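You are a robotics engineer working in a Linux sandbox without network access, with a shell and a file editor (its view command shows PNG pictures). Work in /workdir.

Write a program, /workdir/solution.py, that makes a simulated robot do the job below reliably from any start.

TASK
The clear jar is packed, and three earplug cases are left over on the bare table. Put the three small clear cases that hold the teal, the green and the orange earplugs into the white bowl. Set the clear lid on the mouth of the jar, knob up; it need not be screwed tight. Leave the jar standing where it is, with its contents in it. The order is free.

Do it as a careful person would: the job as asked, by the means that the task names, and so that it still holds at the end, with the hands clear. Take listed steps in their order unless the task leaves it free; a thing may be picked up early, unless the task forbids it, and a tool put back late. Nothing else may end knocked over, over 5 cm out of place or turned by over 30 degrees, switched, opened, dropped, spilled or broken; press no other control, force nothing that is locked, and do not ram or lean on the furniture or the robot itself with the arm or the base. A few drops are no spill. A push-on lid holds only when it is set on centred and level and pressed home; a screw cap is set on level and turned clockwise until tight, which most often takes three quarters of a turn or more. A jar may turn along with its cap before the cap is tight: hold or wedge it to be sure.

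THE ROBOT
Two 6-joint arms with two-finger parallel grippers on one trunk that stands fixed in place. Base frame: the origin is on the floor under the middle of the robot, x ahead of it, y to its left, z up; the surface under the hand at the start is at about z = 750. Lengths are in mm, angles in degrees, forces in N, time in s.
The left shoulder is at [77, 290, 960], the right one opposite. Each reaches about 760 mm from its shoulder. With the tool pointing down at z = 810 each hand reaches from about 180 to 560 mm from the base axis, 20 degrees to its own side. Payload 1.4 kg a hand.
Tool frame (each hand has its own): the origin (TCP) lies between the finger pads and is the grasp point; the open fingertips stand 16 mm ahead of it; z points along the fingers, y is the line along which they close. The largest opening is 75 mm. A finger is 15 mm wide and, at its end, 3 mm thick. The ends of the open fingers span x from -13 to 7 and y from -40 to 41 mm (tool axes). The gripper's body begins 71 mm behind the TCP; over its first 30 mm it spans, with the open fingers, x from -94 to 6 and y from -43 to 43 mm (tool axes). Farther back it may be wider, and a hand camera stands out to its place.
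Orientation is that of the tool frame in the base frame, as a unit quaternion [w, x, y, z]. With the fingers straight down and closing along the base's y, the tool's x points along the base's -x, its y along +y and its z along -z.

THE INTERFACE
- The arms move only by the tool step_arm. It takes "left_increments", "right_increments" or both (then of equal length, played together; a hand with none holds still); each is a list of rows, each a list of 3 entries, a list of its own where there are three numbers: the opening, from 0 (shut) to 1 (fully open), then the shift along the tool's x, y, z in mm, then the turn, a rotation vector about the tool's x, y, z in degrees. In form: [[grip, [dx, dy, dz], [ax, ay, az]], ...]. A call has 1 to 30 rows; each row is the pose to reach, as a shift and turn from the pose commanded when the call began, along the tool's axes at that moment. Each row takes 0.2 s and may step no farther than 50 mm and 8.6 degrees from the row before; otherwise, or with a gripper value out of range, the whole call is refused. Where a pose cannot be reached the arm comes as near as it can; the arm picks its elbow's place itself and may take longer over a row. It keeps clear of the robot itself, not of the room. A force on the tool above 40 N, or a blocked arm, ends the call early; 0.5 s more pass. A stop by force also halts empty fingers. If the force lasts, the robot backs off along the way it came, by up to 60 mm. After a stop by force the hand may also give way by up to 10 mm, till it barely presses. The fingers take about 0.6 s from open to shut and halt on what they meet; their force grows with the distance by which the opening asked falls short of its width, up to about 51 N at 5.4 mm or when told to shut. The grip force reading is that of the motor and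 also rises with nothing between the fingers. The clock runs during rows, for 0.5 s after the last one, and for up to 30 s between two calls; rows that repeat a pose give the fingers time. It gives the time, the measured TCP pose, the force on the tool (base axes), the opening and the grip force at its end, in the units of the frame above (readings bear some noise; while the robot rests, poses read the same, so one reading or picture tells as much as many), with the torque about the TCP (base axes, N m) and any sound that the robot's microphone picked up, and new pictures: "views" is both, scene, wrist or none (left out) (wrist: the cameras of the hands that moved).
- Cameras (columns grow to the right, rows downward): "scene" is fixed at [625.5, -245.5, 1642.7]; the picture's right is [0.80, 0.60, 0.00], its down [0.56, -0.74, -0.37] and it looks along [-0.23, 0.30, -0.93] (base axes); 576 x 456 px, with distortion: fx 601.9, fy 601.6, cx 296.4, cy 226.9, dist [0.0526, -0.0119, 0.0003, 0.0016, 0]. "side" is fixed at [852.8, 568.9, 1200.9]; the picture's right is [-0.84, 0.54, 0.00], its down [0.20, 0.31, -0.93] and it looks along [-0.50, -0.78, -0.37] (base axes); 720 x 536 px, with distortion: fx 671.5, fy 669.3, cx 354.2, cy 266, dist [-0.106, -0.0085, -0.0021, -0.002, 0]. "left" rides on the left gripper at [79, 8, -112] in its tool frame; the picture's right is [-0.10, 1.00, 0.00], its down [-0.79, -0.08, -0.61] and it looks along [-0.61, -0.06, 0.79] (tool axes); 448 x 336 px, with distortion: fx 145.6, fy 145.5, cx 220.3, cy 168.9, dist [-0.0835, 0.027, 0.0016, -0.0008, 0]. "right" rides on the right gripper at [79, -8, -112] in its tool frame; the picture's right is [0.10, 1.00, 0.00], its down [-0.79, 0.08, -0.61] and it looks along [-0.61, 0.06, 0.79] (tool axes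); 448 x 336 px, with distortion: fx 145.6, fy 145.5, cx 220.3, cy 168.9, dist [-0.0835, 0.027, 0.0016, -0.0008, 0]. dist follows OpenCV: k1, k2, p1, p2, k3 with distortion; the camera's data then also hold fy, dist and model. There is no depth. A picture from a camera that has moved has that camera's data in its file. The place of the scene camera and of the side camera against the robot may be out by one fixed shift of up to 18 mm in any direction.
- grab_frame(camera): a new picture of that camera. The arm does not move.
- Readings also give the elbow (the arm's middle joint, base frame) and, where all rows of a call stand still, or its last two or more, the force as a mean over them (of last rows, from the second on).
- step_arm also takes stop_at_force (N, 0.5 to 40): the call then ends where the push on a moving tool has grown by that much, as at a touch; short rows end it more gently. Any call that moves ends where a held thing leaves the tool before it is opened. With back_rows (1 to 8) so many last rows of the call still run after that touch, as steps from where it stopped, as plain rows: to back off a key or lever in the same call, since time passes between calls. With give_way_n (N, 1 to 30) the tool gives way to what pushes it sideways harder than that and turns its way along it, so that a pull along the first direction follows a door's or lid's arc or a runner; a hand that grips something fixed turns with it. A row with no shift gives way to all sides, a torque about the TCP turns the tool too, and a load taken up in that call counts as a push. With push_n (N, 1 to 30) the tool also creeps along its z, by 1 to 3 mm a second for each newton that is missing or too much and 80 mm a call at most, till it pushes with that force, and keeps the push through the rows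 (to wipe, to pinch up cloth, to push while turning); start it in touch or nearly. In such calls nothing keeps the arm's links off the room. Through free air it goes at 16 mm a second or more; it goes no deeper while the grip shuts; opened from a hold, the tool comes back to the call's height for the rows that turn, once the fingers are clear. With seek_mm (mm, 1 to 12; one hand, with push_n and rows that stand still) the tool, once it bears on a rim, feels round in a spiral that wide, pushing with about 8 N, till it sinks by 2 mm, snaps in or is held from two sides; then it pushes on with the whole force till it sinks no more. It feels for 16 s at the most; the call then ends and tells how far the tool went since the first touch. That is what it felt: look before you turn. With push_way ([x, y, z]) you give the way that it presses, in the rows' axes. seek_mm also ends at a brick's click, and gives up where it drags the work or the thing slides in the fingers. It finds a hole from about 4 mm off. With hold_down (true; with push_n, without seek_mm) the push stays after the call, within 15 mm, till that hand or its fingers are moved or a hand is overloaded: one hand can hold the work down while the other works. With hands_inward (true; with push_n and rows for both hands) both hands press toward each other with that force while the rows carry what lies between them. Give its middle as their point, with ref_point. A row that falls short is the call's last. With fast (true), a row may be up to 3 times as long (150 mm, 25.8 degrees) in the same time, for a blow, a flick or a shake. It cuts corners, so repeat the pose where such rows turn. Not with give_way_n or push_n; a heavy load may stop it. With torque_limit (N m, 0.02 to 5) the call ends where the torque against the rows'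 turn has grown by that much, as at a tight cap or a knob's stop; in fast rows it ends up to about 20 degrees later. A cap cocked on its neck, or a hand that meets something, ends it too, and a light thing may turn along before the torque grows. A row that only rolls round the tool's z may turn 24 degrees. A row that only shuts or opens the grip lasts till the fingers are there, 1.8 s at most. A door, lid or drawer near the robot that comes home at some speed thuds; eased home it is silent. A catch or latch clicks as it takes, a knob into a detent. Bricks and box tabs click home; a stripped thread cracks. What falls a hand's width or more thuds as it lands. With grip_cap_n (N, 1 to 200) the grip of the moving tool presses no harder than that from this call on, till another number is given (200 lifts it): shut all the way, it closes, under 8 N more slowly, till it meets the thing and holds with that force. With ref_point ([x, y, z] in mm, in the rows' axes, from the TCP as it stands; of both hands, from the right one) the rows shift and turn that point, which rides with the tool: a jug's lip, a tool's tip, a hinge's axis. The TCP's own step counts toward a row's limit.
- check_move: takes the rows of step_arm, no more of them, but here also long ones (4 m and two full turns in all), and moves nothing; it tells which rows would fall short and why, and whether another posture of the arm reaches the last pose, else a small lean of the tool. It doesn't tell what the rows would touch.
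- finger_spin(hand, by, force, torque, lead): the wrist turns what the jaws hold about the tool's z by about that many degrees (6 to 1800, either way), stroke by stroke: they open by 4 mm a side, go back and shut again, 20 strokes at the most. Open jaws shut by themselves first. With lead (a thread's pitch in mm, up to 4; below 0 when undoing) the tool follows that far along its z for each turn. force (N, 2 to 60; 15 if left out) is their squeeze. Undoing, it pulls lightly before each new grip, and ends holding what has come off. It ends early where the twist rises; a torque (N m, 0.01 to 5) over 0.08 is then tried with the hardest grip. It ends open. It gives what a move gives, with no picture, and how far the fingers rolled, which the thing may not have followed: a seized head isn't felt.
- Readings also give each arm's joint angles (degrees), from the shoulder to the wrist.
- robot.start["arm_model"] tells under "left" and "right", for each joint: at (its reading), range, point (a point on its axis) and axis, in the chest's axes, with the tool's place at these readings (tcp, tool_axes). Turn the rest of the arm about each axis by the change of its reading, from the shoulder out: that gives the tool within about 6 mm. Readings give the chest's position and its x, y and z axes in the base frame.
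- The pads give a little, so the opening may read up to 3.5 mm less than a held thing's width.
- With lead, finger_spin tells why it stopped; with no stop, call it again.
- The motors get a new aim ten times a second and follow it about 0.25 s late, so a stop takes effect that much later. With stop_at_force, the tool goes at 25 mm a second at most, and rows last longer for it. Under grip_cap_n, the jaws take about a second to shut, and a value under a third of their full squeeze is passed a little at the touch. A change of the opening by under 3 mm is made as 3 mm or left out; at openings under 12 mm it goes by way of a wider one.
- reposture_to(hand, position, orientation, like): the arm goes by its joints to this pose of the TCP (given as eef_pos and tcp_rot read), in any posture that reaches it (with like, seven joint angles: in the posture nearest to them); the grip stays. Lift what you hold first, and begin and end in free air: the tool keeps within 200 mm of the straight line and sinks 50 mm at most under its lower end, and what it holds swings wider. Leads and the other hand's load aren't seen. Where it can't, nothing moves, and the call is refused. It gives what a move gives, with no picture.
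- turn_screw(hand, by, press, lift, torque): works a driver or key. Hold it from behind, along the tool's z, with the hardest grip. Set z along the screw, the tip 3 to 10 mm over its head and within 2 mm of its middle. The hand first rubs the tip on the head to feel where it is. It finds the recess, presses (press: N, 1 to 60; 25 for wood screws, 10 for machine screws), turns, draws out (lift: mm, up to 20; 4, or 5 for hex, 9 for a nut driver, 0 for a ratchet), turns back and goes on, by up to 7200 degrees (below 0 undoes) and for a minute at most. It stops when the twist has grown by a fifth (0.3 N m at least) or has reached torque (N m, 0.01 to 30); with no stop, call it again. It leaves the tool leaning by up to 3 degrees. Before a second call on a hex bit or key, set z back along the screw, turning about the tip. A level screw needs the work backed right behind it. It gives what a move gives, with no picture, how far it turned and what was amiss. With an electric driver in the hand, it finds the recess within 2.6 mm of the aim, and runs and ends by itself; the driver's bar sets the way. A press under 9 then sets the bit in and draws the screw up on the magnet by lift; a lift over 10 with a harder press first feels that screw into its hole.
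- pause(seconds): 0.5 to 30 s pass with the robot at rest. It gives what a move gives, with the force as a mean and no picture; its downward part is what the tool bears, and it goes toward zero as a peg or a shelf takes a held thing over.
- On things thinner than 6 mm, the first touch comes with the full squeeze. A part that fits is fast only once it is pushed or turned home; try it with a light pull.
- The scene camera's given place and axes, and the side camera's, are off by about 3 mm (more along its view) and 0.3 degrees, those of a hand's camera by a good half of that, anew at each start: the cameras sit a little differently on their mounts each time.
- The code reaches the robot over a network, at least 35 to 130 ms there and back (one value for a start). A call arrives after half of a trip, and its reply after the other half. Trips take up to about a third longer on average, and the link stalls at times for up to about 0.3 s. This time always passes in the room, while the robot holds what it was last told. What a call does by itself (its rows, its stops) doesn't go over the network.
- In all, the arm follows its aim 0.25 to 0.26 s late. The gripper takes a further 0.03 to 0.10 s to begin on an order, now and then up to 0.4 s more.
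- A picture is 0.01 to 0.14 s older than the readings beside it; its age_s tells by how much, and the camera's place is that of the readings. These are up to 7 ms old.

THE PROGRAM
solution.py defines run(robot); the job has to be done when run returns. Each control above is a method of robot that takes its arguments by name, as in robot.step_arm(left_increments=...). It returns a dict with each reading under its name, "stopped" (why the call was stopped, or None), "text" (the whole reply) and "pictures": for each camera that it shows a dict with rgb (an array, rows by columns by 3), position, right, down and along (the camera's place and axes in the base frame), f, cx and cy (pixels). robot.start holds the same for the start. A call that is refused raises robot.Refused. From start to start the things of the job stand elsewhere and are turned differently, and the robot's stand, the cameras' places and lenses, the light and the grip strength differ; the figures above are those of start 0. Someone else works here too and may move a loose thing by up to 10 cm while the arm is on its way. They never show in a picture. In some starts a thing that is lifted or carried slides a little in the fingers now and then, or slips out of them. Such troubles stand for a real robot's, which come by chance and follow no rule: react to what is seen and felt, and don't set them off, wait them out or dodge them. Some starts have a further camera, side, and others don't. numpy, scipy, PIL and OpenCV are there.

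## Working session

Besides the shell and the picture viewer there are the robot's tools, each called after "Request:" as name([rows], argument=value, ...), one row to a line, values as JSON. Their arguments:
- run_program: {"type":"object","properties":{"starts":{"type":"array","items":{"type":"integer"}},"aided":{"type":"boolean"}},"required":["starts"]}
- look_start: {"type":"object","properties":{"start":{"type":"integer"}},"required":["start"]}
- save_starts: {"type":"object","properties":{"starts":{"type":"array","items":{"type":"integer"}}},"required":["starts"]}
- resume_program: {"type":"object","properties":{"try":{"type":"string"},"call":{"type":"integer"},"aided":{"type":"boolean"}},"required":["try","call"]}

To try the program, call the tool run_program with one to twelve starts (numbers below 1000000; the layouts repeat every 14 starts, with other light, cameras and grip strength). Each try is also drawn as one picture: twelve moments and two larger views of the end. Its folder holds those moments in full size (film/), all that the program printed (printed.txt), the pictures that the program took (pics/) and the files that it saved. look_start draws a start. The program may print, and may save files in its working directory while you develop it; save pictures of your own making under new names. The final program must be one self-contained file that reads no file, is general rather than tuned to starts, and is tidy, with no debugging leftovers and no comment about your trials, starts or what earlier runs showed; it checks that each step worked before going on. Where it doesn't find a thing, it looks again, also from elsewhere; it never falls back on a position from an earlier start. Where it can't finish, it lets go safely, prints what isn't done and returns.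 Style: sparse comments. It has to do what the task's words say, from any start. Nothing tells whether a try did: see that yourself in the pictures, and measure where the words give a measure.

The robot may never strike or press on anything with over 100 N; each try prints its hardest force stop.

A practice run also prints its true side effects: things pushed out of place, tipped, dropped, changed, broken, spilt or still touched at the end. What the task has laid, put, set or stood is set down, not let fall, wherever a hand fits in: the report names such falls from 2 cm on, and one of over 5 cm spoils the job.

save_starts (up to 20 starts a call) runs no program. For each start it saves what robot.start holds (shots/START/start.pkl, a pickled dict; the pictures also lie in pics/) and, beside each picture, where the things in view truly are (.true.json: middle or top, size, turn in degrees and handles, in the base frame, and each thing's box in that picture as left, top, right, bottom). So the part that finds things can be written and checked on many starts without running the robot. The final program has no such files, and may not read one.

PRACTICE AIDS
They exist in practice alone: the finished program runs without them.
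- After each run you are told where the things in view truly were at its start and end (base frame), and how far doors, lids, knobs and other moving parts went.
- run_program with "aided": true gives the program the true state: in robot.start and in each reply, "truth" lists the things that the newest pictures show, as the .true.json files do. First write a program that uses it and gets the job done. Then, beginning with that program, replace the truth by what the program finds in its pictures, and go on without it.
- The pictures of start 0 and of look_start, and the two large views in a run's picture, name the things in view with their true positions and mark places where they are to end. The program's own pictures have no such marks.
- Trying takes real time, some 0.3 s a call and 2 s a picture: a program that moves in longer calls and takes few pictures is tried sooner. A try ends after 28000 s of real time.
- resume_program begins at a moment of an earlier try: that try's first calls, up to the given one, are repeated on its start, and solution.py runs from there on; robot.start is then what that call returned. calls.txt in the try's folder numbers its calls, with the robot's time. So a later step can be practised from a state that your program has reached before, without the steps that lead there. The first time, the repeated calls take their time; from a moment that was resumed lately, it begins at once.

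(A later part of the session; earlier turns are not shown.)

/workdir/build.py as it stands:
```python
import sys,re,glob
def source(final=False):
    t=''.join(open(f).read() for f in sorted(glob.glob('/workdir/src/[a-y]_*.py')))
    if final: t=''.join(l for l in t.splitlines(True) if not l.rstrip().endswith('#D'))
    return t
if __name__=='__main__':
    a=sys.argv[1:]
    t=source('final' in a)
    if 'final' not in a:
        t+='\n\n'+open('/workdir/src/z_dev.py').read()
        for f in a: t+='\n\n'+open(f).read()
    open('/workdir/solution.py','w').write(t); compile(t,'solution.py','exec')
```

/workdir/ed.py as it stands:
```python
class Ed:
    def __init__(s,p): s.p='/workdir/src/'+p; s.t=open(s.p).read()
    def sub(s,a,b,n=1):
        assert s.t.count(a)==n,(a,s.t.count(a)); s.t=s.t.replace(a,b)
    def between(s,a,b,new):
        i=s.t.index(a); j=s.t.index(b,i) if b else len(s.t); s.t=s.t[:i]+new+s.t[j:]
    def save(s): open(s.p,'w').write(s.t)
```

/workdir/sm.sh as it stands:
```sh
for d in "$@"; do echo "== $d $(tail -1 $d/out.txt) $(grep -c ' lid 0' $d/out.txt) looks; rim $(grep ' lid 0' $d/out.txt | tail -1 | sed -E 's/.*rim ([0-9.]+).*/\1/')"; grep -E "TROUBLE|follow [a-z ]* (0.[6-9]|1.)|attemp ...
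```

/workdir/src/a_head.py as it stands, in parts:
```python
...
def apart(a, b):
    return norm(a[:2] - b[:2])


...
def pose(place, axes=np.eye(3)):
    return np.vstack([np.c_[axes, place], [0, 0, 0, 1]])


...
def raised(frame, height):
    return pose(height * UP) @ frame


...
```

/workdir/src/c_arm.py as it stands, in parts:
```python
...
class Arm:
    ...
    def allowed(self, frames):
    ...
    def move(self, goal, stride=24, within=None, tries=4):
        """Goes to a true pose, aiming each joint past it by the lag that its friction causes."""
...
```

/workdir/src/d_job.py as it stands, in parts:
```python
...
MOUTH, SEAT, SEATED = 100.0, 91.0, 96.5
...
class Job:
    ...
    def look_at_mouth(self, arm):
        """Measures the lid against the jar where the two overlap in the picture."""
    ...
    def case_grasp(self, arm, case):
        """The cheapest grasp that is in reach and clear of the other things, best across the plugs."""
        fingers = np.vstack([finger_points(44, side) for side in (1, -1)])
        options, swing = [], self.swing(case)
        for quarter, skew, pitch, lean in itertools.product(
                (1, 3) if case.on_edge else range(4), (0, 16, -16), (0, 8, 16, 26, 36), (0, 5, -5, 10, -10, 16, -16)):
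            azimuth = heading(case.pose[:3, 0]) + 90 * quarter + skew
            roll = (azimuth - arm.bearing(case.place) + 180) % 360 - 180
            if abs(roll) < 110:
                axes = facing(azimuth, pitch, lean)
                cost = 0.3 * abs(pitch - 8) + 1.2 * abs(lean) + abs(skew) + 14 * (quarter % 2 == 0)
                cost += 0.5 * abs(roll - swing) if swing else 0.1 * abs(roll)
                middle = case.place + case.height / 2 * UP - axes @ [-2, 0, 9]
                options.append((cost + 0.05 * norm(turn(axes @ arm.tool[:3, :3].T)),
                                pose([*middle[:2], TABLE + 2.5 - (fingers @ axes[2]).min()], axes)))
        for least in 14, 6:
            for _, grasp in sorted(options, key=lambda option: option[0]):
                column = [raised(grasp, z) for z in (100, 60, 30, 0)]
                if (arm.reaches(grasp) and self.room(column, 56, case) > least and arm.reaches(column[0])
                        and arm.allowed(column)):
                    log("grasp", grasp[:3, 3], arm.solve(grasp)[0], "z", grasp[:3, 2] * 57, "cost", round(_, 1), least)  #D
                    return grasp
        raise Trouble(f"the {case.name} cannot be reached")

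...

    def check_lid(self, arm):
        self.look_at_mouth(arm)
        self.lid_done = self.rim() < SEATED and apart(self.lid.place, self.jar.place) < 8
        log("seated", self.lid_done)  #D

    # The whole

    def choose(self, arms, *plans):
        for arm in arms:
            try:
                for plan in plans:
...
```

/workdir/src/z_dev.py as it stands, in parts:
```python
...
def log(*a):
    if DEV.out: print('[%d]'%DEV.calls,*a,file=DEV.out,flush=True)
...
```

```bash
cd /workdir && sed -n 262,420p src/d_job.py
```

```text
            score, lid = fit(view, self.lid, tool @ in_hand, spread, sigmas, tool @ now)
            now = np.linalg.inv(tool) @ lid
        self.jar.pose = jar
        return (scores[self.jar], score), frames[self.jar], lid, tool

    def look_at_mouth(self, arm):
        """Measures the lid against the jar where the two overlap in the picture."""
        self.check_grip(arm)
        view, mount = arm.view()
        self.hide_contents(view)
        view.overlapping = [self.lid, self.jar]
        if self.held is self.lid:
            guesses, spread = [arm.tool @ self.hold], [1.5, 1.5, 1.5, 2, 2, 1]
        else:
            guesses, spread = [self.lid.pose, raised(self.jar.pose, SEAT)], [4, 4, 4, 7, 7, 1]
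        fits = [self.fit_mouth(view, mount, arm.tool, guess, spread) for guess in guesses]
        scores, self.jar.pose, self.lid.pose, tool = max(fits, key=lambda found: sum(found[0]))
        view.pose = tool @ mount
        log("lid", round(scores[1], 2), round(scores[0], 2), "err", gap(tool, arm.read), "knob", carry(np.linalg.inv(tool) @ self.lid.pose, KNOB), "rim", round(self.rim(), 1), "rel", self.lid.place - self.jar.place, self.lid.pose[:2, 2] * 57.3, "true", lid_truth())  #D
        snap(view, {self.lid: self.lid.pose, self.jar: self.jar.pose}, "lid")  #D
        if self.held is None: log("gain", view.gain(self.lid, self.lid.pose, self.jar), [(np.round(f[0], 2).tolist(), f[2][:3, 3] - f[1][:3, 3]) for f in fits])  #D
        if min(scores) < 0.45 or self.held is None and view.gain(self.lid, self.lid.pose, self.jar) < 0.03:
            self.lid.pose = None
            raise Trouble("the lid and the jar do not look as expected")
        arm.error = gap(tool, arm.read)
        if self.held is self.lid:
            # On the neck the rings of lid and jar merge, and the lid's tilt is better known from before.
            axes = (self.lid.pose if self.lid.place[2] > TABLE + MOUTH + 6 else tool @ self.hold)[:3, :3]
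            self.hold = np.linalg.inv(tool) @ pose(self.lid.place, axes)

    # Moving

    def room(self, frames, opening, but=None):
        """The least distance from the hand and its load to what stands about."""
        points = hand_points(opening)
        if self.held is not None:
            points = np.vstack([points, carry(self.hold, self.held.hull)])
        return min((thing.clearance(carry(frame, points)) for frame in frames for thing in self.standing(but)),
                   default=99)

    def travel(self, arm, goal, stride=24):
        here = arm.tool
        least = min(25, self.room([here, goal], arm.grip) - 3)
        for lift in None, 0, 30, 60, 100, 140:
            corners = []
            if lift is not None:
                corners = [raised(frame, max(here[2, 3], goal[2, 3]) + lift - frame[2, 3]) for frame in (here, goal)]
                corners = [corner for corner, end in zip(corners, (here, goal))
                           if corner[2, 3] > end[2, 3] + 3 and arm.reaches(corner, 20, 1)]
            route = arm.route(*corners, goal)
            if self.room(route, arm.grip) > least and arm.allowed(route[1::2]):
                for frame in *corners, goal:
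                    arm.move(frame, stride)
                return
        raise Trouble(f"the {arm.side} arm has no free way")

    def hover(self, arm, target, plan, stride=24):
        """Goes to plan() over the target and looks, anew if the target turns out to be elsewhere."""
        for _ in range(3):
            before = target.place
            self.travel(arm, plan(), stride)
            self.look(arm, target)
            if apart(before, target.place) < 15:
                return
        raise Trouble(f"the {target.name} keeps moving")

    def take(self, arm, thing, widths):
        arm.set_grip(0, SQUEEZE)
        tell("gripped")  #D
        if not widths[0] < arm.opening < widths[1]:
            arm.set_grip(56)
            raise Trouble(f"the fingers missed the {thing.name}")
        if thing.place[2] < TABLE + 50:
            self.vacant.append(thing.place)
        self.held, self.hold = thing, np.linalg.inv(arm.tool) @ thing.pose
        self.hold[1, 3] -= carry(self.hold, KNOB if thing is self.lid else thing.height / 2 * UP)[1]

    def lift(self, arm):
        arm.move(raised(arm.tool, 40), 10)
        tell("lifted")  #D
        self.hand_view(arm)

    def release(self, arm, width, rise):
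        arm.relax()
        self.check_grip(arm)
        self.held.pose = arm.tool @ self.hold
        tell("before release")  #D
        arm.set_grip(width)
        self.held = None
        tell("released")  #D
        arm.move(raised(arm.tool, rise), 10)

    def set_aside(self, arm):
        """Sets what the hand holds down on a free part of the table."""
        thing, here, axes = self.held, arm.tool[:3, 3], arm.tool[:3, :3]
        points = np.vstack([carry(self.hold, thing.hull), hand_points(40)])
        for place in sorted(self.vacant, key=lambda place: apart(place, here)):
            for swung in rot((arm.bearing(place) - arm.bearing(here)) * UP) @ axes, axes:
                spot = pose([*(place - swung @ self.hold[:3, 3])[:2], TABLE - (points @ swung[2]).min()], swung)
                if arm.reaches(spot, 25, 2) and self.room([spot], 56) > 12:
                    self.travel(arm, raised(spot, 40), 18)
                    with suppress(Trouble):
                        self.look(arm)
                    arm.move(spot, 5, (5, 5, 3), 2)
                    self.release(arm, arm.opening + 15, 50)
                    thing.pose = None
                    return
        self.let_go(arm)

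    def let_go(self, arm):
        """Lowers the load onto whatever is below and opens the hand."""
        thing, drop = self.held, 0
        height = carry(arm.tool @ self.hold, thing.hull)[:, 2].min() - TABLE
        while drop < height and self.room([raised(arm.tool, -drop)], arm.opening) > 1:
            drop += 2
        with suppress(Trouble):
            arm.move(raised(arm.tool, -drop), 4)
        thing.pose, self.held = None, None
        arm.set_grip(56)

    def withdraw(self, arm):
        """Empties the hand and takes the arm out of the scene camera's way."""
        if self.held is not None and arm.grip == 0:
            arm.set_grip(0, SQUEEZE)
            if arm.opening < 10:
                self.held.pose, self.held = None, None
            elif not self.at_neck(arm) or self.lift_off(arm):
                self.set_aside(arm)
        spot = pose([230, 380 if arm is self.left else -300, 980], facing(0))
        if norm(gap(arm.tool, spot)[:3]) > 40:
            rise = min(60, TABLE + 175 - arm.tool[2, 3])
            if rise > 10 and arm.reaches(raised(arm.tool, rise), 20, 1):
                arm.move(raised(arm.tool, rise), 12)
            arm.grip = 56
            self.travel(arm, spot)
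        if arm.adrift:
            arm.recover_aim()

    def clear_away(self):
        for arm in self.right, self.left:
            self.withdraw(arm)

    # The cases

    def swing(self, thing):
        """Each further try comes from another side, for another view and another grip."""
        return (0, -60, 60)[max(0, self.tries[thing] - 1) % 3]

    def case_grasp(self, arm, case):
        """The cheapest grasp that is in reach and clear of the other things, best across the plugs."""
        fingers = np.vstack([finger_points(44, side) for side in (1, -1)])
        options, swing = [], self.swing(case)
        for quarter, skew, pitch, lean in itertools.product(
                (1, 3) if case.on_edge else range(4), (0, 16, -16), (0, 8, 16, 26, 36), (0, 5, -5, 10, -10, 16, -16)):
            azimuth = heading(case.pose[:3, 0]) + 90 * quarter + skew
            roll = (azimuth - arm.bearing(case.place) + 180) % 360 - 180
            if abs(roll) < 110:
                axes = facing(azimuth, pitch, lean)
                cost = 0.3 * abs(pitch - 8) + 1.2 * abs(lean) + abs(skew) + 14 * (quarter % 2 == 0)
```

```bash
cd /workdir && ls runs | tail -16; d=$(ls -d runs/024*316*); grep -nE "lid 0|seated|lift off|attempt|grip" $d/out.txt | cut -c1-220 | tail -32
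```

```text
023_start300
023_start302
023_start305
023_start310
024_start300
024_start312
024_start313
024_start314
024_start315
024_start316
024_start317
024_start318
024_start319
024_start320
024_start321
024_start322
73:[56] gripped
99:[71]   grip 46 45.6 0.1
119:[91]   grip 0 34.7 28.1
120:[91] gripped
146:[106]   grip 46 45.6 0.0
166:[128]   grip 0 17.1 25.9
167:[128] gripped
175:[134] attempt 0
177:[136] lid 0.64 0.73 err [-13.4  -1.4  -6.    1.8   1.4  -1.2] knob [ 1.1 -2.6  7.6] rim 120.9 rel [ -5.    3.1 115.1] [-8.6  2.2] true None
179:[138] lid 0.64 0.72 err [-13.2  -0.9  -5.8   1.8   1.5  -1.1] knob [ 1.5 -3.   7.5] rim 118.9 rel [ -4.7   2.6 112.5] [-9.3  2.5] true None
181:[140] lid 0.73 0.78 err [-13.    0.3  -3.6   1.8   1.6  -1.1] knob [ 2.5 -2.   7.9] rim 105.1 rel [-7.1  3.4 98.9] [-8.7  3.5] true None
183:[142] lid 0.74 0.78 err [-12.4   1.9  -3.6   1.8   1.6  -1. ] knob [ 4.1 -1.9  7.7] rim 106.0 rel [-2.6  2.  98.8] [-10.    4.3] true None
185:[144] lid 0.74 0.78 err [-12.4   2.6  -3.9   1.8   1.6  -1. ] knob [ 2.5 -1.3  7.7] rim 105.3 rel [ 0.4  0.3 98.7] [-8.8  4.7] true None
187:[146] lid 0.69 0.78 err [-13.4   3.4  -4.2   0.9   0.7  -1.4] knob [ 1.7 -1.4  7.6] rim 99.8 rel [ 2.5 -1.7 97.9] [-0.9  2.7] true None
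189:[148] lid 0.63 0.65 err [-13.1   4.   -5.6   0.3   1.1  -1.3] knob [2.7 0.4 6.6] rim 99.6 rel [ 6.3 -3.9 96.4] [-0.5  4.9] true None
192:[151] lift off [-0.4  2.4 13.9] [ 2.9 -1.9  0.4] None
194:[152] attempt 1
196:[154] lid 0.65 0.72 err [-12.4   3.8  -6.    1.5   1.7  -1.1] knob [ 1.6 -2.9  7.5] rim 124.1 rel [ -8.9   2.9 119. ] [-7.6  1.6] true None
198:[156] lid 0.71 0.74 err [-12.9   3.4  -5.8   1.4   2.1  -1.2] knob [ 1.8 -2.3  7.4] rim 116.6 rel [ -7.8   0.3 111. ] [-7.7  3.6] true None
200:[158] lid 0.73 0.78 err [-12.1   4.2  -5.1   1.7   2.1  -1. ] knob [ 2.3 -2.4  7.9] rim 107.4 rel [ -6.5   3.6 100.9] [-9.4  3. ] true None
202:[160] lid 0.73 0.76 err [-11.9   3.8  -3.6   1.8   1.9  -1. ] knob [ 4.8 -1.3  7.5] rim 107.4 rel [-1.4  1.3 99.3] [-11.4   4.5] true None
204:[162] lid 0.75 0.78 err [-12.2   4.5  -3.4   1.8   1.9  -1.1] knob [ 5.5 -0.5  6.5] rim 103.2 rel [-0.7  0.7 95.3] [-11.1   4.6] true None
206:[164] lid 0.79 0.82 err [-12.3   3.9  -1.7   2.    1.9  -1.1] knob [ 5.8 -0.9  5.4] rim 96.4 rel [-1.   1.3 93.4] [-4.3  1.6] true None
208:[166]   grip 42 41.9 0.1
211:[168] lid 0.75 0.77 err [-12.7   3.3  -2.1   2.    1.6  -1.2] knob [12.3 -0.1 13.2] rim 97.0 rel [-0.2  0.7 91.5] [-7.7  2.8] true None
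213:[168] seated False
223:[179] lid 0.8 0.82 err [-12.4   2.9  -4.1   1.7   1.7  -1. ] knob [20.1 -2.3 39.7] rim 93.3 rel [-0.5  1.1 90.1] [-4.   2.6] true None
226:[182] lid 0.76 0.79 err [-12.4   2.9  -2.6   1.9   1.7  -1.1] knob [ 7.9 -0.6 17.7] rim 94.5 rel [-0.5  0.8 91.5] [-4.4  1. ] true None
229:[185]   grip 0 17.1 24.0
230:[185] gripped
233:[188] lift off [ 0.1 -0.6 12. ] [ 1.3 -5.  14.2] None
236:[191]   grip 42 41.9 0.1
```

```bash
cd /workdir && cp -r src old/src_024 && cat > /tmp/p.py <<'EOF'
import sys; sys.path.insert(0,'/workdir')
from ed import Ed
e=Ed('d_job.py')
e.sub('''        for least in 14, 6:
            for _, grasp in sorted(options, key=lambda option: option[0]):
''','''        for least, spare in (14, 10), (6, 2):
            for _, grasp in sorted(options, key=lambda option: option[0]):
''')
e.sub('''                        and arm.allowed(column)):
                    log("grasp"''','''                        and arm.allowed([*column, pose([-spare, 0, -spare / 2]) @ grasp])):
                    log("grasp"''')
e.sub('''    def check_lid(self, arm):
        self.look_at_mouth(arm)
        self.lid_done = self.rim() < SEATED and apart(self.lid.place, self.jar.place) < 8
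''','''    def check_lid(self, arm):
        """Looks at the released lid; a doubtful height is measured once more from higher up."""
        self.look_at_mouth(arm)
        rim = self.rim()
        if SEATED <= rim < MOUTH:
            arm.move(raised(arm.tool, 20), 10)
            self.look_at_mouth(arm)
            rim = (rim + self.rim()) / 2
        self.lid_done = rim < SEATED and apart(self.lid.place, self.jar.place) < 8
''')
e.save()
EOF
python /tmp/p.py && python build.py && diff -r old/src_024 src; grep -nE "grasp|check_move|TROUBLE|out of reach" runs/024_start313/out.txt | cut -c1-260 | head -20
```

```text
diff -r old/src_024/d_job.py src/d_job.py
425c425
<         for least in 14, 6:
---
>         for least, spare in (14, 10), (6, 2):
429c429
<                         and arm.allowed(column)):
---
>                         and arm.allowed([*column, pose([-spare, 0, -spare / 2]) @ grasp])):
635a636
>         """Looks at the released lid; a doubtful height is measured once more from higher up."""
637c638,643
<         self.lid_done = self.rim() < SEATED and apart(self.lid.place, self.jar.place) < 8
---
>         rim = self.rim()
>         if SEATED <= rim < MOUTH:
>             arm.move(raised(arm.tool, 20), 10)
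>             self.look_at_mouth(arm)
>             rim = (rim + self.rim()) / 2
>         self.lid_done = rim < SEATED and apart(self.lid.place, self.jar.place) < 8
10:[6] grasp [ 312.5 -113.7  769.3] [ 32.9  27.1 122.5  28.   97.6  72.5] z [  6.1  -5.1 -56.4] cost 9.6 14
11:[7] grasp [ 312.5 -113.7  769.3] [ 32.9  27.1 122.5  28.   97.6  72.5] z [  6.1  -5.1 -56.4] cost 9.6 14
14:[11] grasp [ 313.5 -113.6  769.3] [ 32.7  27.2 122.4  28.5  97.8  76.4] z [  5.7  -5.5 -56.4] cost 8.3 14
43:[19] TROUBLE the right arm stopped: stopped in row 9 (right hand): the held thing left the tool; the commanded pose is now the measured one
56:[26] grasp [ 309.1 -112.2  769.3] [ 33.4  26.7 123.1  28.1  97.7  75.5] z [  5.9  -5.3 -56.4] cost 11.5 14
57:[27] grasp [ 309.1 -112.2  769.3] [ 33.4  26.7 123.1  28.1  97.7  75.5] z [  5.9  -5.3 -56.4] cost 11.5 14
60:[31] grasp [ 310.4 -112.1  769.3] [ 33.3  26.9 122.8  28.3  97.8  75.9] z [  5.8  -5.4 -56.4] cost 9.6 14
105:[60] grasp [357.9 -37.6 769.3] [ 44.2  41.1  97.8  38.4  82.5 -69.6] z [ -3.2   7.3 -56.4] cost 12.9 14
106:[61] grasp [357.9 -37.6 769.3] [ 44.2  41.1  97.8  38.4  82.5 -69.6] z [ -3.2   7.3 -56.4] cost 12.9 14
109:[66] grasp [357.5 -37.4 769.3] [ 44.2  41.1  97.7  38.1  82.6 -67.5] z [ -2.9   7.4 -56.4] cost 7.1 14
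156:[99] check_move: right hand would fall short: row 4 (row 4: the arm would meet the robot's body; short by 5.0 mm and 0.0 degrees; no clear posture reaches the last pose from here; it does with the tool turned by [-12.0, 8.0, -1.0] degrees about the base ax
157:[100] grasp [245.2 -37.2 768.5] [ 50.3  34.4 111.5  34.1  90.   35.7] z [  0.   0. -57.] cost 7.1 14
158:[101] check_move: right hand would fall short: row 4 (row 4: the arm would meet the robot's body; short by 5.0 mm and 0.0 degrees; no clear posture reaches the last pose from here; it does with the tool turned by [-12.0, 8.0, -1.0] degrees about the base a
159:[102] grasp [245.2 -37.2 768.5] [ 50.3  34.4 111.5  34.1  90.   35.7] z [  0.   0. -57.] cost 7.1 14
162:[106] grasp [242.  -38.  769.3] [ 52.9  28.9 119.6  25.2  95.   38.1] z [  7.7   2.  -56.4] cost 4.4 14
184:right hand out of reach, approached as far as the arm can: row 8 (row 8: the arm would meet the robot's body; short by 3.0 mm and 0.0 degrees)
188:[112] TROUBLE the right arm stopped: out of reach
198:[118] grasp [244.  -37.4 769.3] [ 52.7  29.1 119.2  25.4  95.1  39.2] z [  7.7   1.8 -56.4] cost 10.1 14
199:[119] grasp [244.  -37.4 769.3] [ 52.7  29.1 119.2  25.4  95.1  39.2] z [  7.7   1.8 -56.4] cost 10.1 14
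202:[123] grasp [244.4 -37.9 769.3] [ 52.6  29.1 119.3  25.3  94.9  37.9] z [  7.7   2.  -56.4] cost 10.0 14
```

Request:
run_program(starts=[313,316,5,19])

```text
start 313: the program ran to its end; ended at 361 s after 154 calls; force stops 0; side effects: none; picture: runs/025_start313/film.png
truly, at the start (base frame, mm): earplug case middle [360.0, -28.0, 755.0], turned 21.0 degrees; bowl middle [510.0, -187.0, 773.0], turned -110.0 degrees; earplug case middle [318.0, -110.0, 755.0], turned -134.0 degrees; earplug case middle [250.0, -30.0, 755.0], turned 104.0 degrees; jar lid middle [360.0, 70.0, 772.0], turned 180.0 degrees; knobbed jar middle [529.0, 30.0, 800.0], turned 60.0 degrees; case lid middle [250.0, -30.0, 765.0], turned to -0.0 degrees (shut 0.0, open 170.0); earplug middle [248.0, -24.0, 757.0], turned -163.0 degrees; earplug middle [252.0, -36.0, 757.0], turned 17.0 degrees; case lid middle [318.0, -110.0, 765.0], turned to -0.0 degrees (shut 0.0, open 170.0); case lid middle [360.0, -28.0, 765.0], turned to -0.0 degrees (shut 0.0, open 170.0); earplug middle [314.0, -115.0, 757.0], turned -41.0 degrees; earplug middle [354.0, -32.0, 757.0], turned -66.0 degrees; earplug middle [322.0, -105.0, 757.0], turned 139.0 degrees; earplug middle [366.0, -25.0, 757.0], turned 114.0 degrees; case lid middle [529.0, 30.0, 785.0], turned to -0.0 degrees (shut 0.0, open 170.0)
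truly, at the end (base frame, mm): earplug case middle [499.0, -190.0, 762.0], turned -74.0 degrees; bowl middle [510.0, -187.0, 773.0], turned -110.0 degrees; earplug case middle [536.0, -181.0, 768.0], turned -74.0 degrees; earplug case middle [497.0, -203.0, 780.0], turned 104.0 degrees; jar lid middle [534.0, 30.0, 863.0], turned -174.0 degrees; knobbed jar middle [534.0, 30.0, 800.0], turned 67.0 degrees; case lid middle [497.0, -203.0, 790.0], turned to -0.0 degrees (shut 0.0, open 170.0); earplug middle [500.0, -211.0, 782.0], turned 19.0 degrees; earplug middle [495.0, -199.0, 782.0], turned -161.0 degrees; case lid middle [499.0, -190.0, 772.0], turned to -0.0 degrees (shut 0.0, open 170.0); earplug middle [498.0, -198.0, 764.0], turned 16.0 degrees; earplug middle [494.0, -184.0, 764.0], turned -162.0 degrees; case lid middle [532.0, -182.0, 778.0], turned to -0.0 degrees (shut 0.0, open 170.0); earplug middle [535.0, -189.0, 769.0], turned 18.0 degrees; earplug middle [531.0, -176.0, 769.0], turned -161.0 degrees; sorting tray middle [580.0, 480.0, 761.0], turned -88.0 degrees
truly, parts that move: case lid turns from 0 (shut) to 170 (open) degrees: -0 at the start, -0 to -0 on the way, -0 at the end; case lid turns from 0 (shut) to 170 (open) degrees: -0 at the start, -0 to -0 on the way, -0 at the end; case lid turns from 0 (shut) to 170 (open) degrees: -0 at the start, -0 to -0 on the way, -0 at the end; case lid turns from 0 (shut) to 170 (open) degrees: -0 at the start, -0 to -0 on the way, -0 at the end; case lid turns from 0 (shut) to 170 (open) degrees: -0 at the start, -0 to -0 on the way, -0 at the end; case lid turns from 0 (shut) to 170 (open) degrees: -0 at the start, -0 to -0 on the way, -0 at the end; case lid turns from 0 (shut) to 170 (open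) degrees: -0 at the start, -0 to -0 on the way, -0 at the end; case lid turns from 0 (shut) to 170 (open) degrees: -0 at the start, -0 to -0 on the way, -0 at the end
Done: the three cases are in the bowl and the lid is on the jar.

start 316: the program ran to its end; ended at 369 s after 153 calls; force stops 0; side effects: none; picture: runs/025_start316/film.png
truly, at the start (base frame, mm): earplug case middle [447.0, 79.0, 755.0], turned 120.0 degrees; bowl middle [553.0, -31.0, 773.0], turned -178.0 degrees; earplug case middle [435.0, -33.0, 755.0], turned -115.0 degrees; earplug case middle [318.0, 46.0, 755.0], turned 163.0 degrees; jar lid middle [410.0, 170.0, 772.0], turned 180.0 degrees; knobbed jar middle [579.0, 150.0, 800.0], turned 95.0 degrees; case lid middle [318.0, 46.0, 765.0], turned to -0.0 degrees (shut 0.0, open 170.0); earplug middle [311.0, 47.0, 757.0], turned -104.0 degrees; earplug middle [325.0, 45.0, 757.0], turned 76.0 degrees; case lid middle [435.0, -33.0, 765.0], turned to -0.0 degrees (shut 0.0, open 170.0); earplug middle [433.0, -40.0, 757.0], turned -22.0 degrees; earplug middle [437.0, -27.0, 757.0], turned 158.0 degrees; case lid middle [447.0, 79.0, 765.0], turned to -0.0 degrees (shut 0.0, open 170.0); earplug middle [443.0, 84.0, 757.0], turned -147.0 degrees; earplug middle [452.0, 73.0, 757.0], turned 33.0 degrees; case lid middle [579.0, 150.0, 785.0], turned to -0.0 degrees (shut 0.0, open 170.0)
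truly, at the end (base frame, mm): earplug case middle [544.0, -37.0, 762.0], turned 121.0 degrees; bowl middle [553.0, -31.0, 773.0], turned -178.0 degrees; earplug case middle [577.0, -17.0, 769.0], turned -59.0 degrees; earplug case middle [571.0, -22.0, 784.0], turned 121.0 degrees; jar lid middle [583.0, 148.0, 863.0], turned -175.0 degrees; knobbed jar middle [583.0, 148.0, 800.0], turned 106.0 degrees; ceiling light switch middle [-21.0, -447.0, 1302.0], turned to 6.0 degrees (shut -6.0, open 6.0); case lid middle [544.0, -37.0, 773.0], turned to -0.0 degrees (shut 0.0, open 170.0); earplug middle [548.0, -43.0, 765.0], turned 33.0 degrees
truly, parts that move: case lid turns from 0 (shut) to 170 (open) degrees: -0 at the start, -0 to -0 on the way, -0 at the end; case lid turns from 0 (shut) to 170 (open) degrees: -0 at the start, -0 to -0 on the way, -0 at the end; case lid turns from 0 (shut) to 170 (open) degrees: -0 at the start, -0 to -0 on the way, -0 at the end; case lid turns from 0 (shut) to 170 (open) degrees: -0 at the start, -0 to -0 on the way, -0 at the end; ceiling light switch turns from -6 (shut) to 6 (open) degrees: 6 at the start, 6 to 6 on the way, 6 at the end; case lid turns from 0 (shut) to 170 (open) degrees: -0 at the start, -0 to -0 on the way, -0 at the end; case lid turns from 0 (shut) to 170 (open) degrees: -0 at the start, -0 to -0 on the way, -0 at the end; case lid turns from 0 (shut) to 170 (open) degrees: -0 at the start, -0 to -0 on the way, -0 at the end
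Done: the three cases are in the bowl and the lid is on the jar.

start 5: the program ran to its end; ended at 374 s after 154 calls; force stops 0; side effects: none; picture: runs/025_start5/film.png
truly, at the start (base frame, mm): earplug case middle [360.0, -28.0, 755.0], turned 21.0 degrees; bowl middle [510.0, -187.0, 773.0], turned -110.0 degrees; earplug case middle [318.0, -110.0, 755.0], turned -134.0 degrees; earplug case middle [250.0, -30.0, 755.0], turned 104.0 degrees; jar lid middle [360.0, 70.0, 772.0], turned 180.0 degrees; knobbed jar middle [529.0, 30.0, 800.0], turned 60.0 degrees; case lid middle [250.0, -30.0, 765.0], turned to -0.0 degrees (shut 0.0, open 170.0); earplug middle [248.0, -24.0, 757.0], turned -163.0 degrees; case lid middle [318.0, -110.0, 765.0], turned to -0.0 degrees (shut 0.0, open 170.0); earplug middle [252.0, -36.0, 757.0], turned 17.0 degrees; earplug middle [314.0, -115.0, 757.0], turned -41.0 degrees; case lid middle [360.0, -28.0, 765.0], turned to -0.0 degrees (shut 0.0, open 170.0); earplug middle [322.0, -105.0, 757.0], turned 139.0 degrees; earplug middle [354.0, -32.0, 757.0], turned -66.0 degrees; earplug middle [366.0, -25.0, 757.0], turned 114.0 degrees; case lid middle [529.0, 30.0, 785.0], turned to -0.0 degrees (shut 0.0, open 170.0)
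truly, at the end (base frame, mm): earplug case middle [496.0, -190.0, 765.0], turned -77.0 degrees; bowl middle [510.0, -187.0, 773.0], turned -110.0 degrees; earplug case middle [534.0, -182.0, 768.0], turned -76.0 degrees; earplug case middle [505.0, -211.0, 778.0], turned 80.0 degrees; jar lid middle [531.0, 27.0, 863.0], turned -171.0 degrees; knobbed jar middle [531.0, 27.0, 800.0], turned 70.0 degrees; case lid middle [508.0, -219.0, 783.0], turned to -0.0 degrees (shut 0.0, open 170.0); case lid middle [497.0, -190.0, 775.0], turned to -0.0 degrees (shut 0.0, open 170.0); earplug middle [509.0, -212.0, 779.0], turned -173.0 degrees; earplug middle [508.0, -218.0, 770.0], turned 9.0 degrees; earplug middle [500.0, -199.0, 766.0], turned 15.0 degrees; earplug middle [496.0, -185.0, 766.0], turned -165.0 degrees; case lid middle [531.0, -183.0, 777.0], turned to -0.0 degrees (shut 0.0, open 170.0); earplug middle [532.0, -189.0, 769.0], turned 17.0 degrees; earplug middle [529.0, -176.0, 769.0], turned -164.0 degrees; case lid middle [553.0, 442.0, 769.0], turned to -0.0 degrees (shut 0.0, open 170.0)
truly, parts that move: case lid turns from 0 (shut) to 170 (open) degrees: -0 at the start, -0 to -0 on the way, -0 at the end; case lid turns from 0 (shut) to 170 (open) degrees: -0 at the start, -0 to -0 on the way, -0 at the end; case lid turns from 0 (shut) to 170 (open) degrees: -0 at the start, -0 to -0 on the way, -0 at the end; case lid turns from 0 (shut) to 170 (open) degrees: -0 at the start, -0 to -0 on the way, -0 at the end; case lid turns from 0 (shut) to 170 (open) degrees: -0 at the start, -0 to -0 on the way, -0 at the end; case lid turns from 0 (shut) to 170 (open) degrees: -0 at the start, -0 to -0 on the way, -0 at the end; case lid turns from 0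 (shut) to 170 (open) degrees: -0 at the start, -0 to -0 on the way, -0 at the end; case lid turns from 0 (shut) to 170 (open) degrees: -0 at the start, -0 to -0 on the way, -0 at the end
Done: the three cases are in the bowl and the lid is on the jar.

start 19: the program ran to its end; ended at 366 s after 151 calls; force stops 0; side effects: none; picture: runs/025_start19/film.png
truly, at the start (base frame, mm): earplug case middle [360.0, -28.0, 755.0], turned 21.0 degrees; bowl middle [510.0, -187.0, 773.0], turned -110.0 degrees; earplug case middle [318.0, -110.0, 755.0], turned -134.0 degrees; earplug case middle [250.0, -30.0, 755.0], turned 104.0 degrees; jar lid middle [360.0, 70.0, 772.0], turned 180.0 degrees; knobbed jar middle [529.0, 30.0, 800.0], turned 60.0 degrees; case lid middle [318.0, -110.0, 765.0], turned to -0.0 degrees (shut 0.0, open 170.0); earplug middle [314.0, -115.0, 757.0], turned -41.0 degrees; earplug middle [322.0, -105.0, 757.0], turned 139.0 degrees; case lid middle [250.0, -30.0, 765.0], turned to -0.0 degrees (shut 0.0, open 170.0); case lid middle [360.0, -28.0, 765.0], turned to -0.0 degrees (shut 0.0, open 170.0); earplug middle [252.0, -36.0, 757.0], turned 17.0 degrees; earplug middle [354.0, -32.0, 757.0], turned -66.0 degrees; earplug middle [248.0, -24.0, 757.0], turned -163.0 degrees; earplug middle [366.0, -25.0, 757.0], turned 114.0 degrees; case lid middle [529.0, 30.0, 785.0], turned to -0.0 degrees (shut 0.0, open 170.0)
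truly, at the end (base frame, mm): earplug case middle [499.0, -191.0, 762.0], turned -73.0 degrees; bowl middle [510.0, -187.0, 773.0], turned -110.0 degrees; earplug case middle [536.0, -181.0, 768.0], turned -74.0 degrees; earplug case middle [490.0, -194.0, 780.0], turned 104.0 degrees; jar lid middle [537.0, 26.0, 863.0], turned -173.0 degrees; knobbed jar middle [537.0, 26.0, 800.0], turned 67.0 degrees; case lid middle [491.0, -194.0, 790.0], turned to -0.0 degrees (shut 0.0, open 170.0); earplug middle [492.0, -201.0, 782.0], turned 13.0 degrees; earplug middle [488.0, -187.0, 782.0], turned -157.0 degrees; case lid middle [499.0, -191.0, 772.0], turned to -0.0 degrees (shut 0.0, open 170.0); earplug middle [501.0, -195.0, 764.0], turned 22.0 degrees; earplug middle [495.0, -183.0, 764.0], turned -160.0 degrees; case lid middle [532.0, -182.0, 778.0], turned to -0.0 degrees (shut 0.0, open 170.0); case lid middle [553.0, 442.0, 769.0], turned to -0.0 degrees (shut 0.0, open 170.0); earplug middle [535.0, -189.0, 769.0], turned 18.0 degrees; earplug middle [531.0, -176.0, 769.0], turned -161.0 degrees
truly, parts that move: case lid turns from 0 (shut) to 170 (open) degrees: -0 at the start, -0 to -0 on the way, -0 at the end; case lid turns from 0 (shut) to 170 (open) degrees: -0 at the start, -0 to -0 on the way, -0 at the end; case lid turns from 0 (shut) to 170 (open) degrees: -0 at the start, -0 to -0 on the way, -0 at the end; case lid turns from 0 (shut) to 170 (open) degrees: -0 at the start, -0 to -0 on the way, -0 at the end; case lid turns from 0 (shut) to 170 (open) degrees: -0 at the start, -0 to -0 on the way, -0 at the end; case lid turns from 0 (shut) to 170 (open) degrees: -0 at the start, -0 to -0 on the way, -0 at the end; case lid turns from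 0 (shut) to 170 (open) degrees: -0 at the start, -0 to -0 on the way, -0 at the end; case lid turns from 0 (shut) to 170 (open) degrees: -0 at the start, -0 to -0 on the way, -0 at the end
Done: the three cases are in the bowl and the lid is on the jar.
```

```bash
cd /workdir && N=5 sh sm.sh runs/025*; python build.py final && awk 'length>120' solution.py | wc -l; grep -nE "\b(log|snap|tell|versus|lid_truth|truth)\b|#D|open\(" solution.py; wc -l solution.py; python -m pyflakes solution.py 2>&1 | head; grep -n "#" solution.py
```

```text
== runs/025_start19 [151] real time 543.9303276538849 11 looks; rim 91.1
[74] check_move: right hand would fall short: row 4, 5 (row 4: the arm would meet the robot's body; short by 5.0 mm and 0.0 degrees; no clear posture reaches the last pos
[76] check_move: right hand would fall short: row 4, 5 (row 4: the arm would meet the robot's body; short by 5.0 mm and 0.0 degrees; no clear posture reaches the last pos
== runs/025_start313 [154] real time 517.3962922096252 8 looks; rim 90.8
[75] check_move: right hand would fall short: row 4, 5 (row 4: the arm would meet the robot's body; short by 5.0 mm and 0.0 degrees; no clear posture reaches the last pos
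[77] check_move: right hand would fall short: row 4, 5 (row 4: the arm would meet the robot's body; short by 5.0 mm and 0.0 degrees; no clear posture reaches the last pos
[82] check_move: right hand would fall short: row 5 (row 5: the arm would meet the robot's body; short by 7.0 mm and 0.0 degrees; no clear posture reaches the last pose f
== runs/025_start316 [153] real time 537.0968368053436 7 looks; rim 96.3
== runs/025_start5 [154] real time 547.3041183948517 11 looks; rim 92.0
[75] check_move: right hand would fall short: row 5 (row 5: the arm would meet the robot's body; short by 8.0 mm and 0.0 degrees; no clear posture reaches the last pose f
[77] check_move: right hand would fall short: row 5 (row 5: the arm would meet the robot's body; short by 8.0 mm and 0.0 degrees; no clear posture reaches the last pose f
0
1287 solution.py
python3.13: No module named pyflakes
68:# Shapes
179:# Pictures
390:    # The unknowns are the tool's pose, the map's scale and each thing's own pose.
410:# Arms
589:# The job
629:    # Looking
818:        # Glare can wash the target out; a faint match does where the tool's pose is known from elsewhere.
858:            # On the neck the rings of lid and jar merge, and the lid's tilt is better known from before.
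862:    # Moving
970:    # The cases
1090:    # The lid
1202:    # The whole
```

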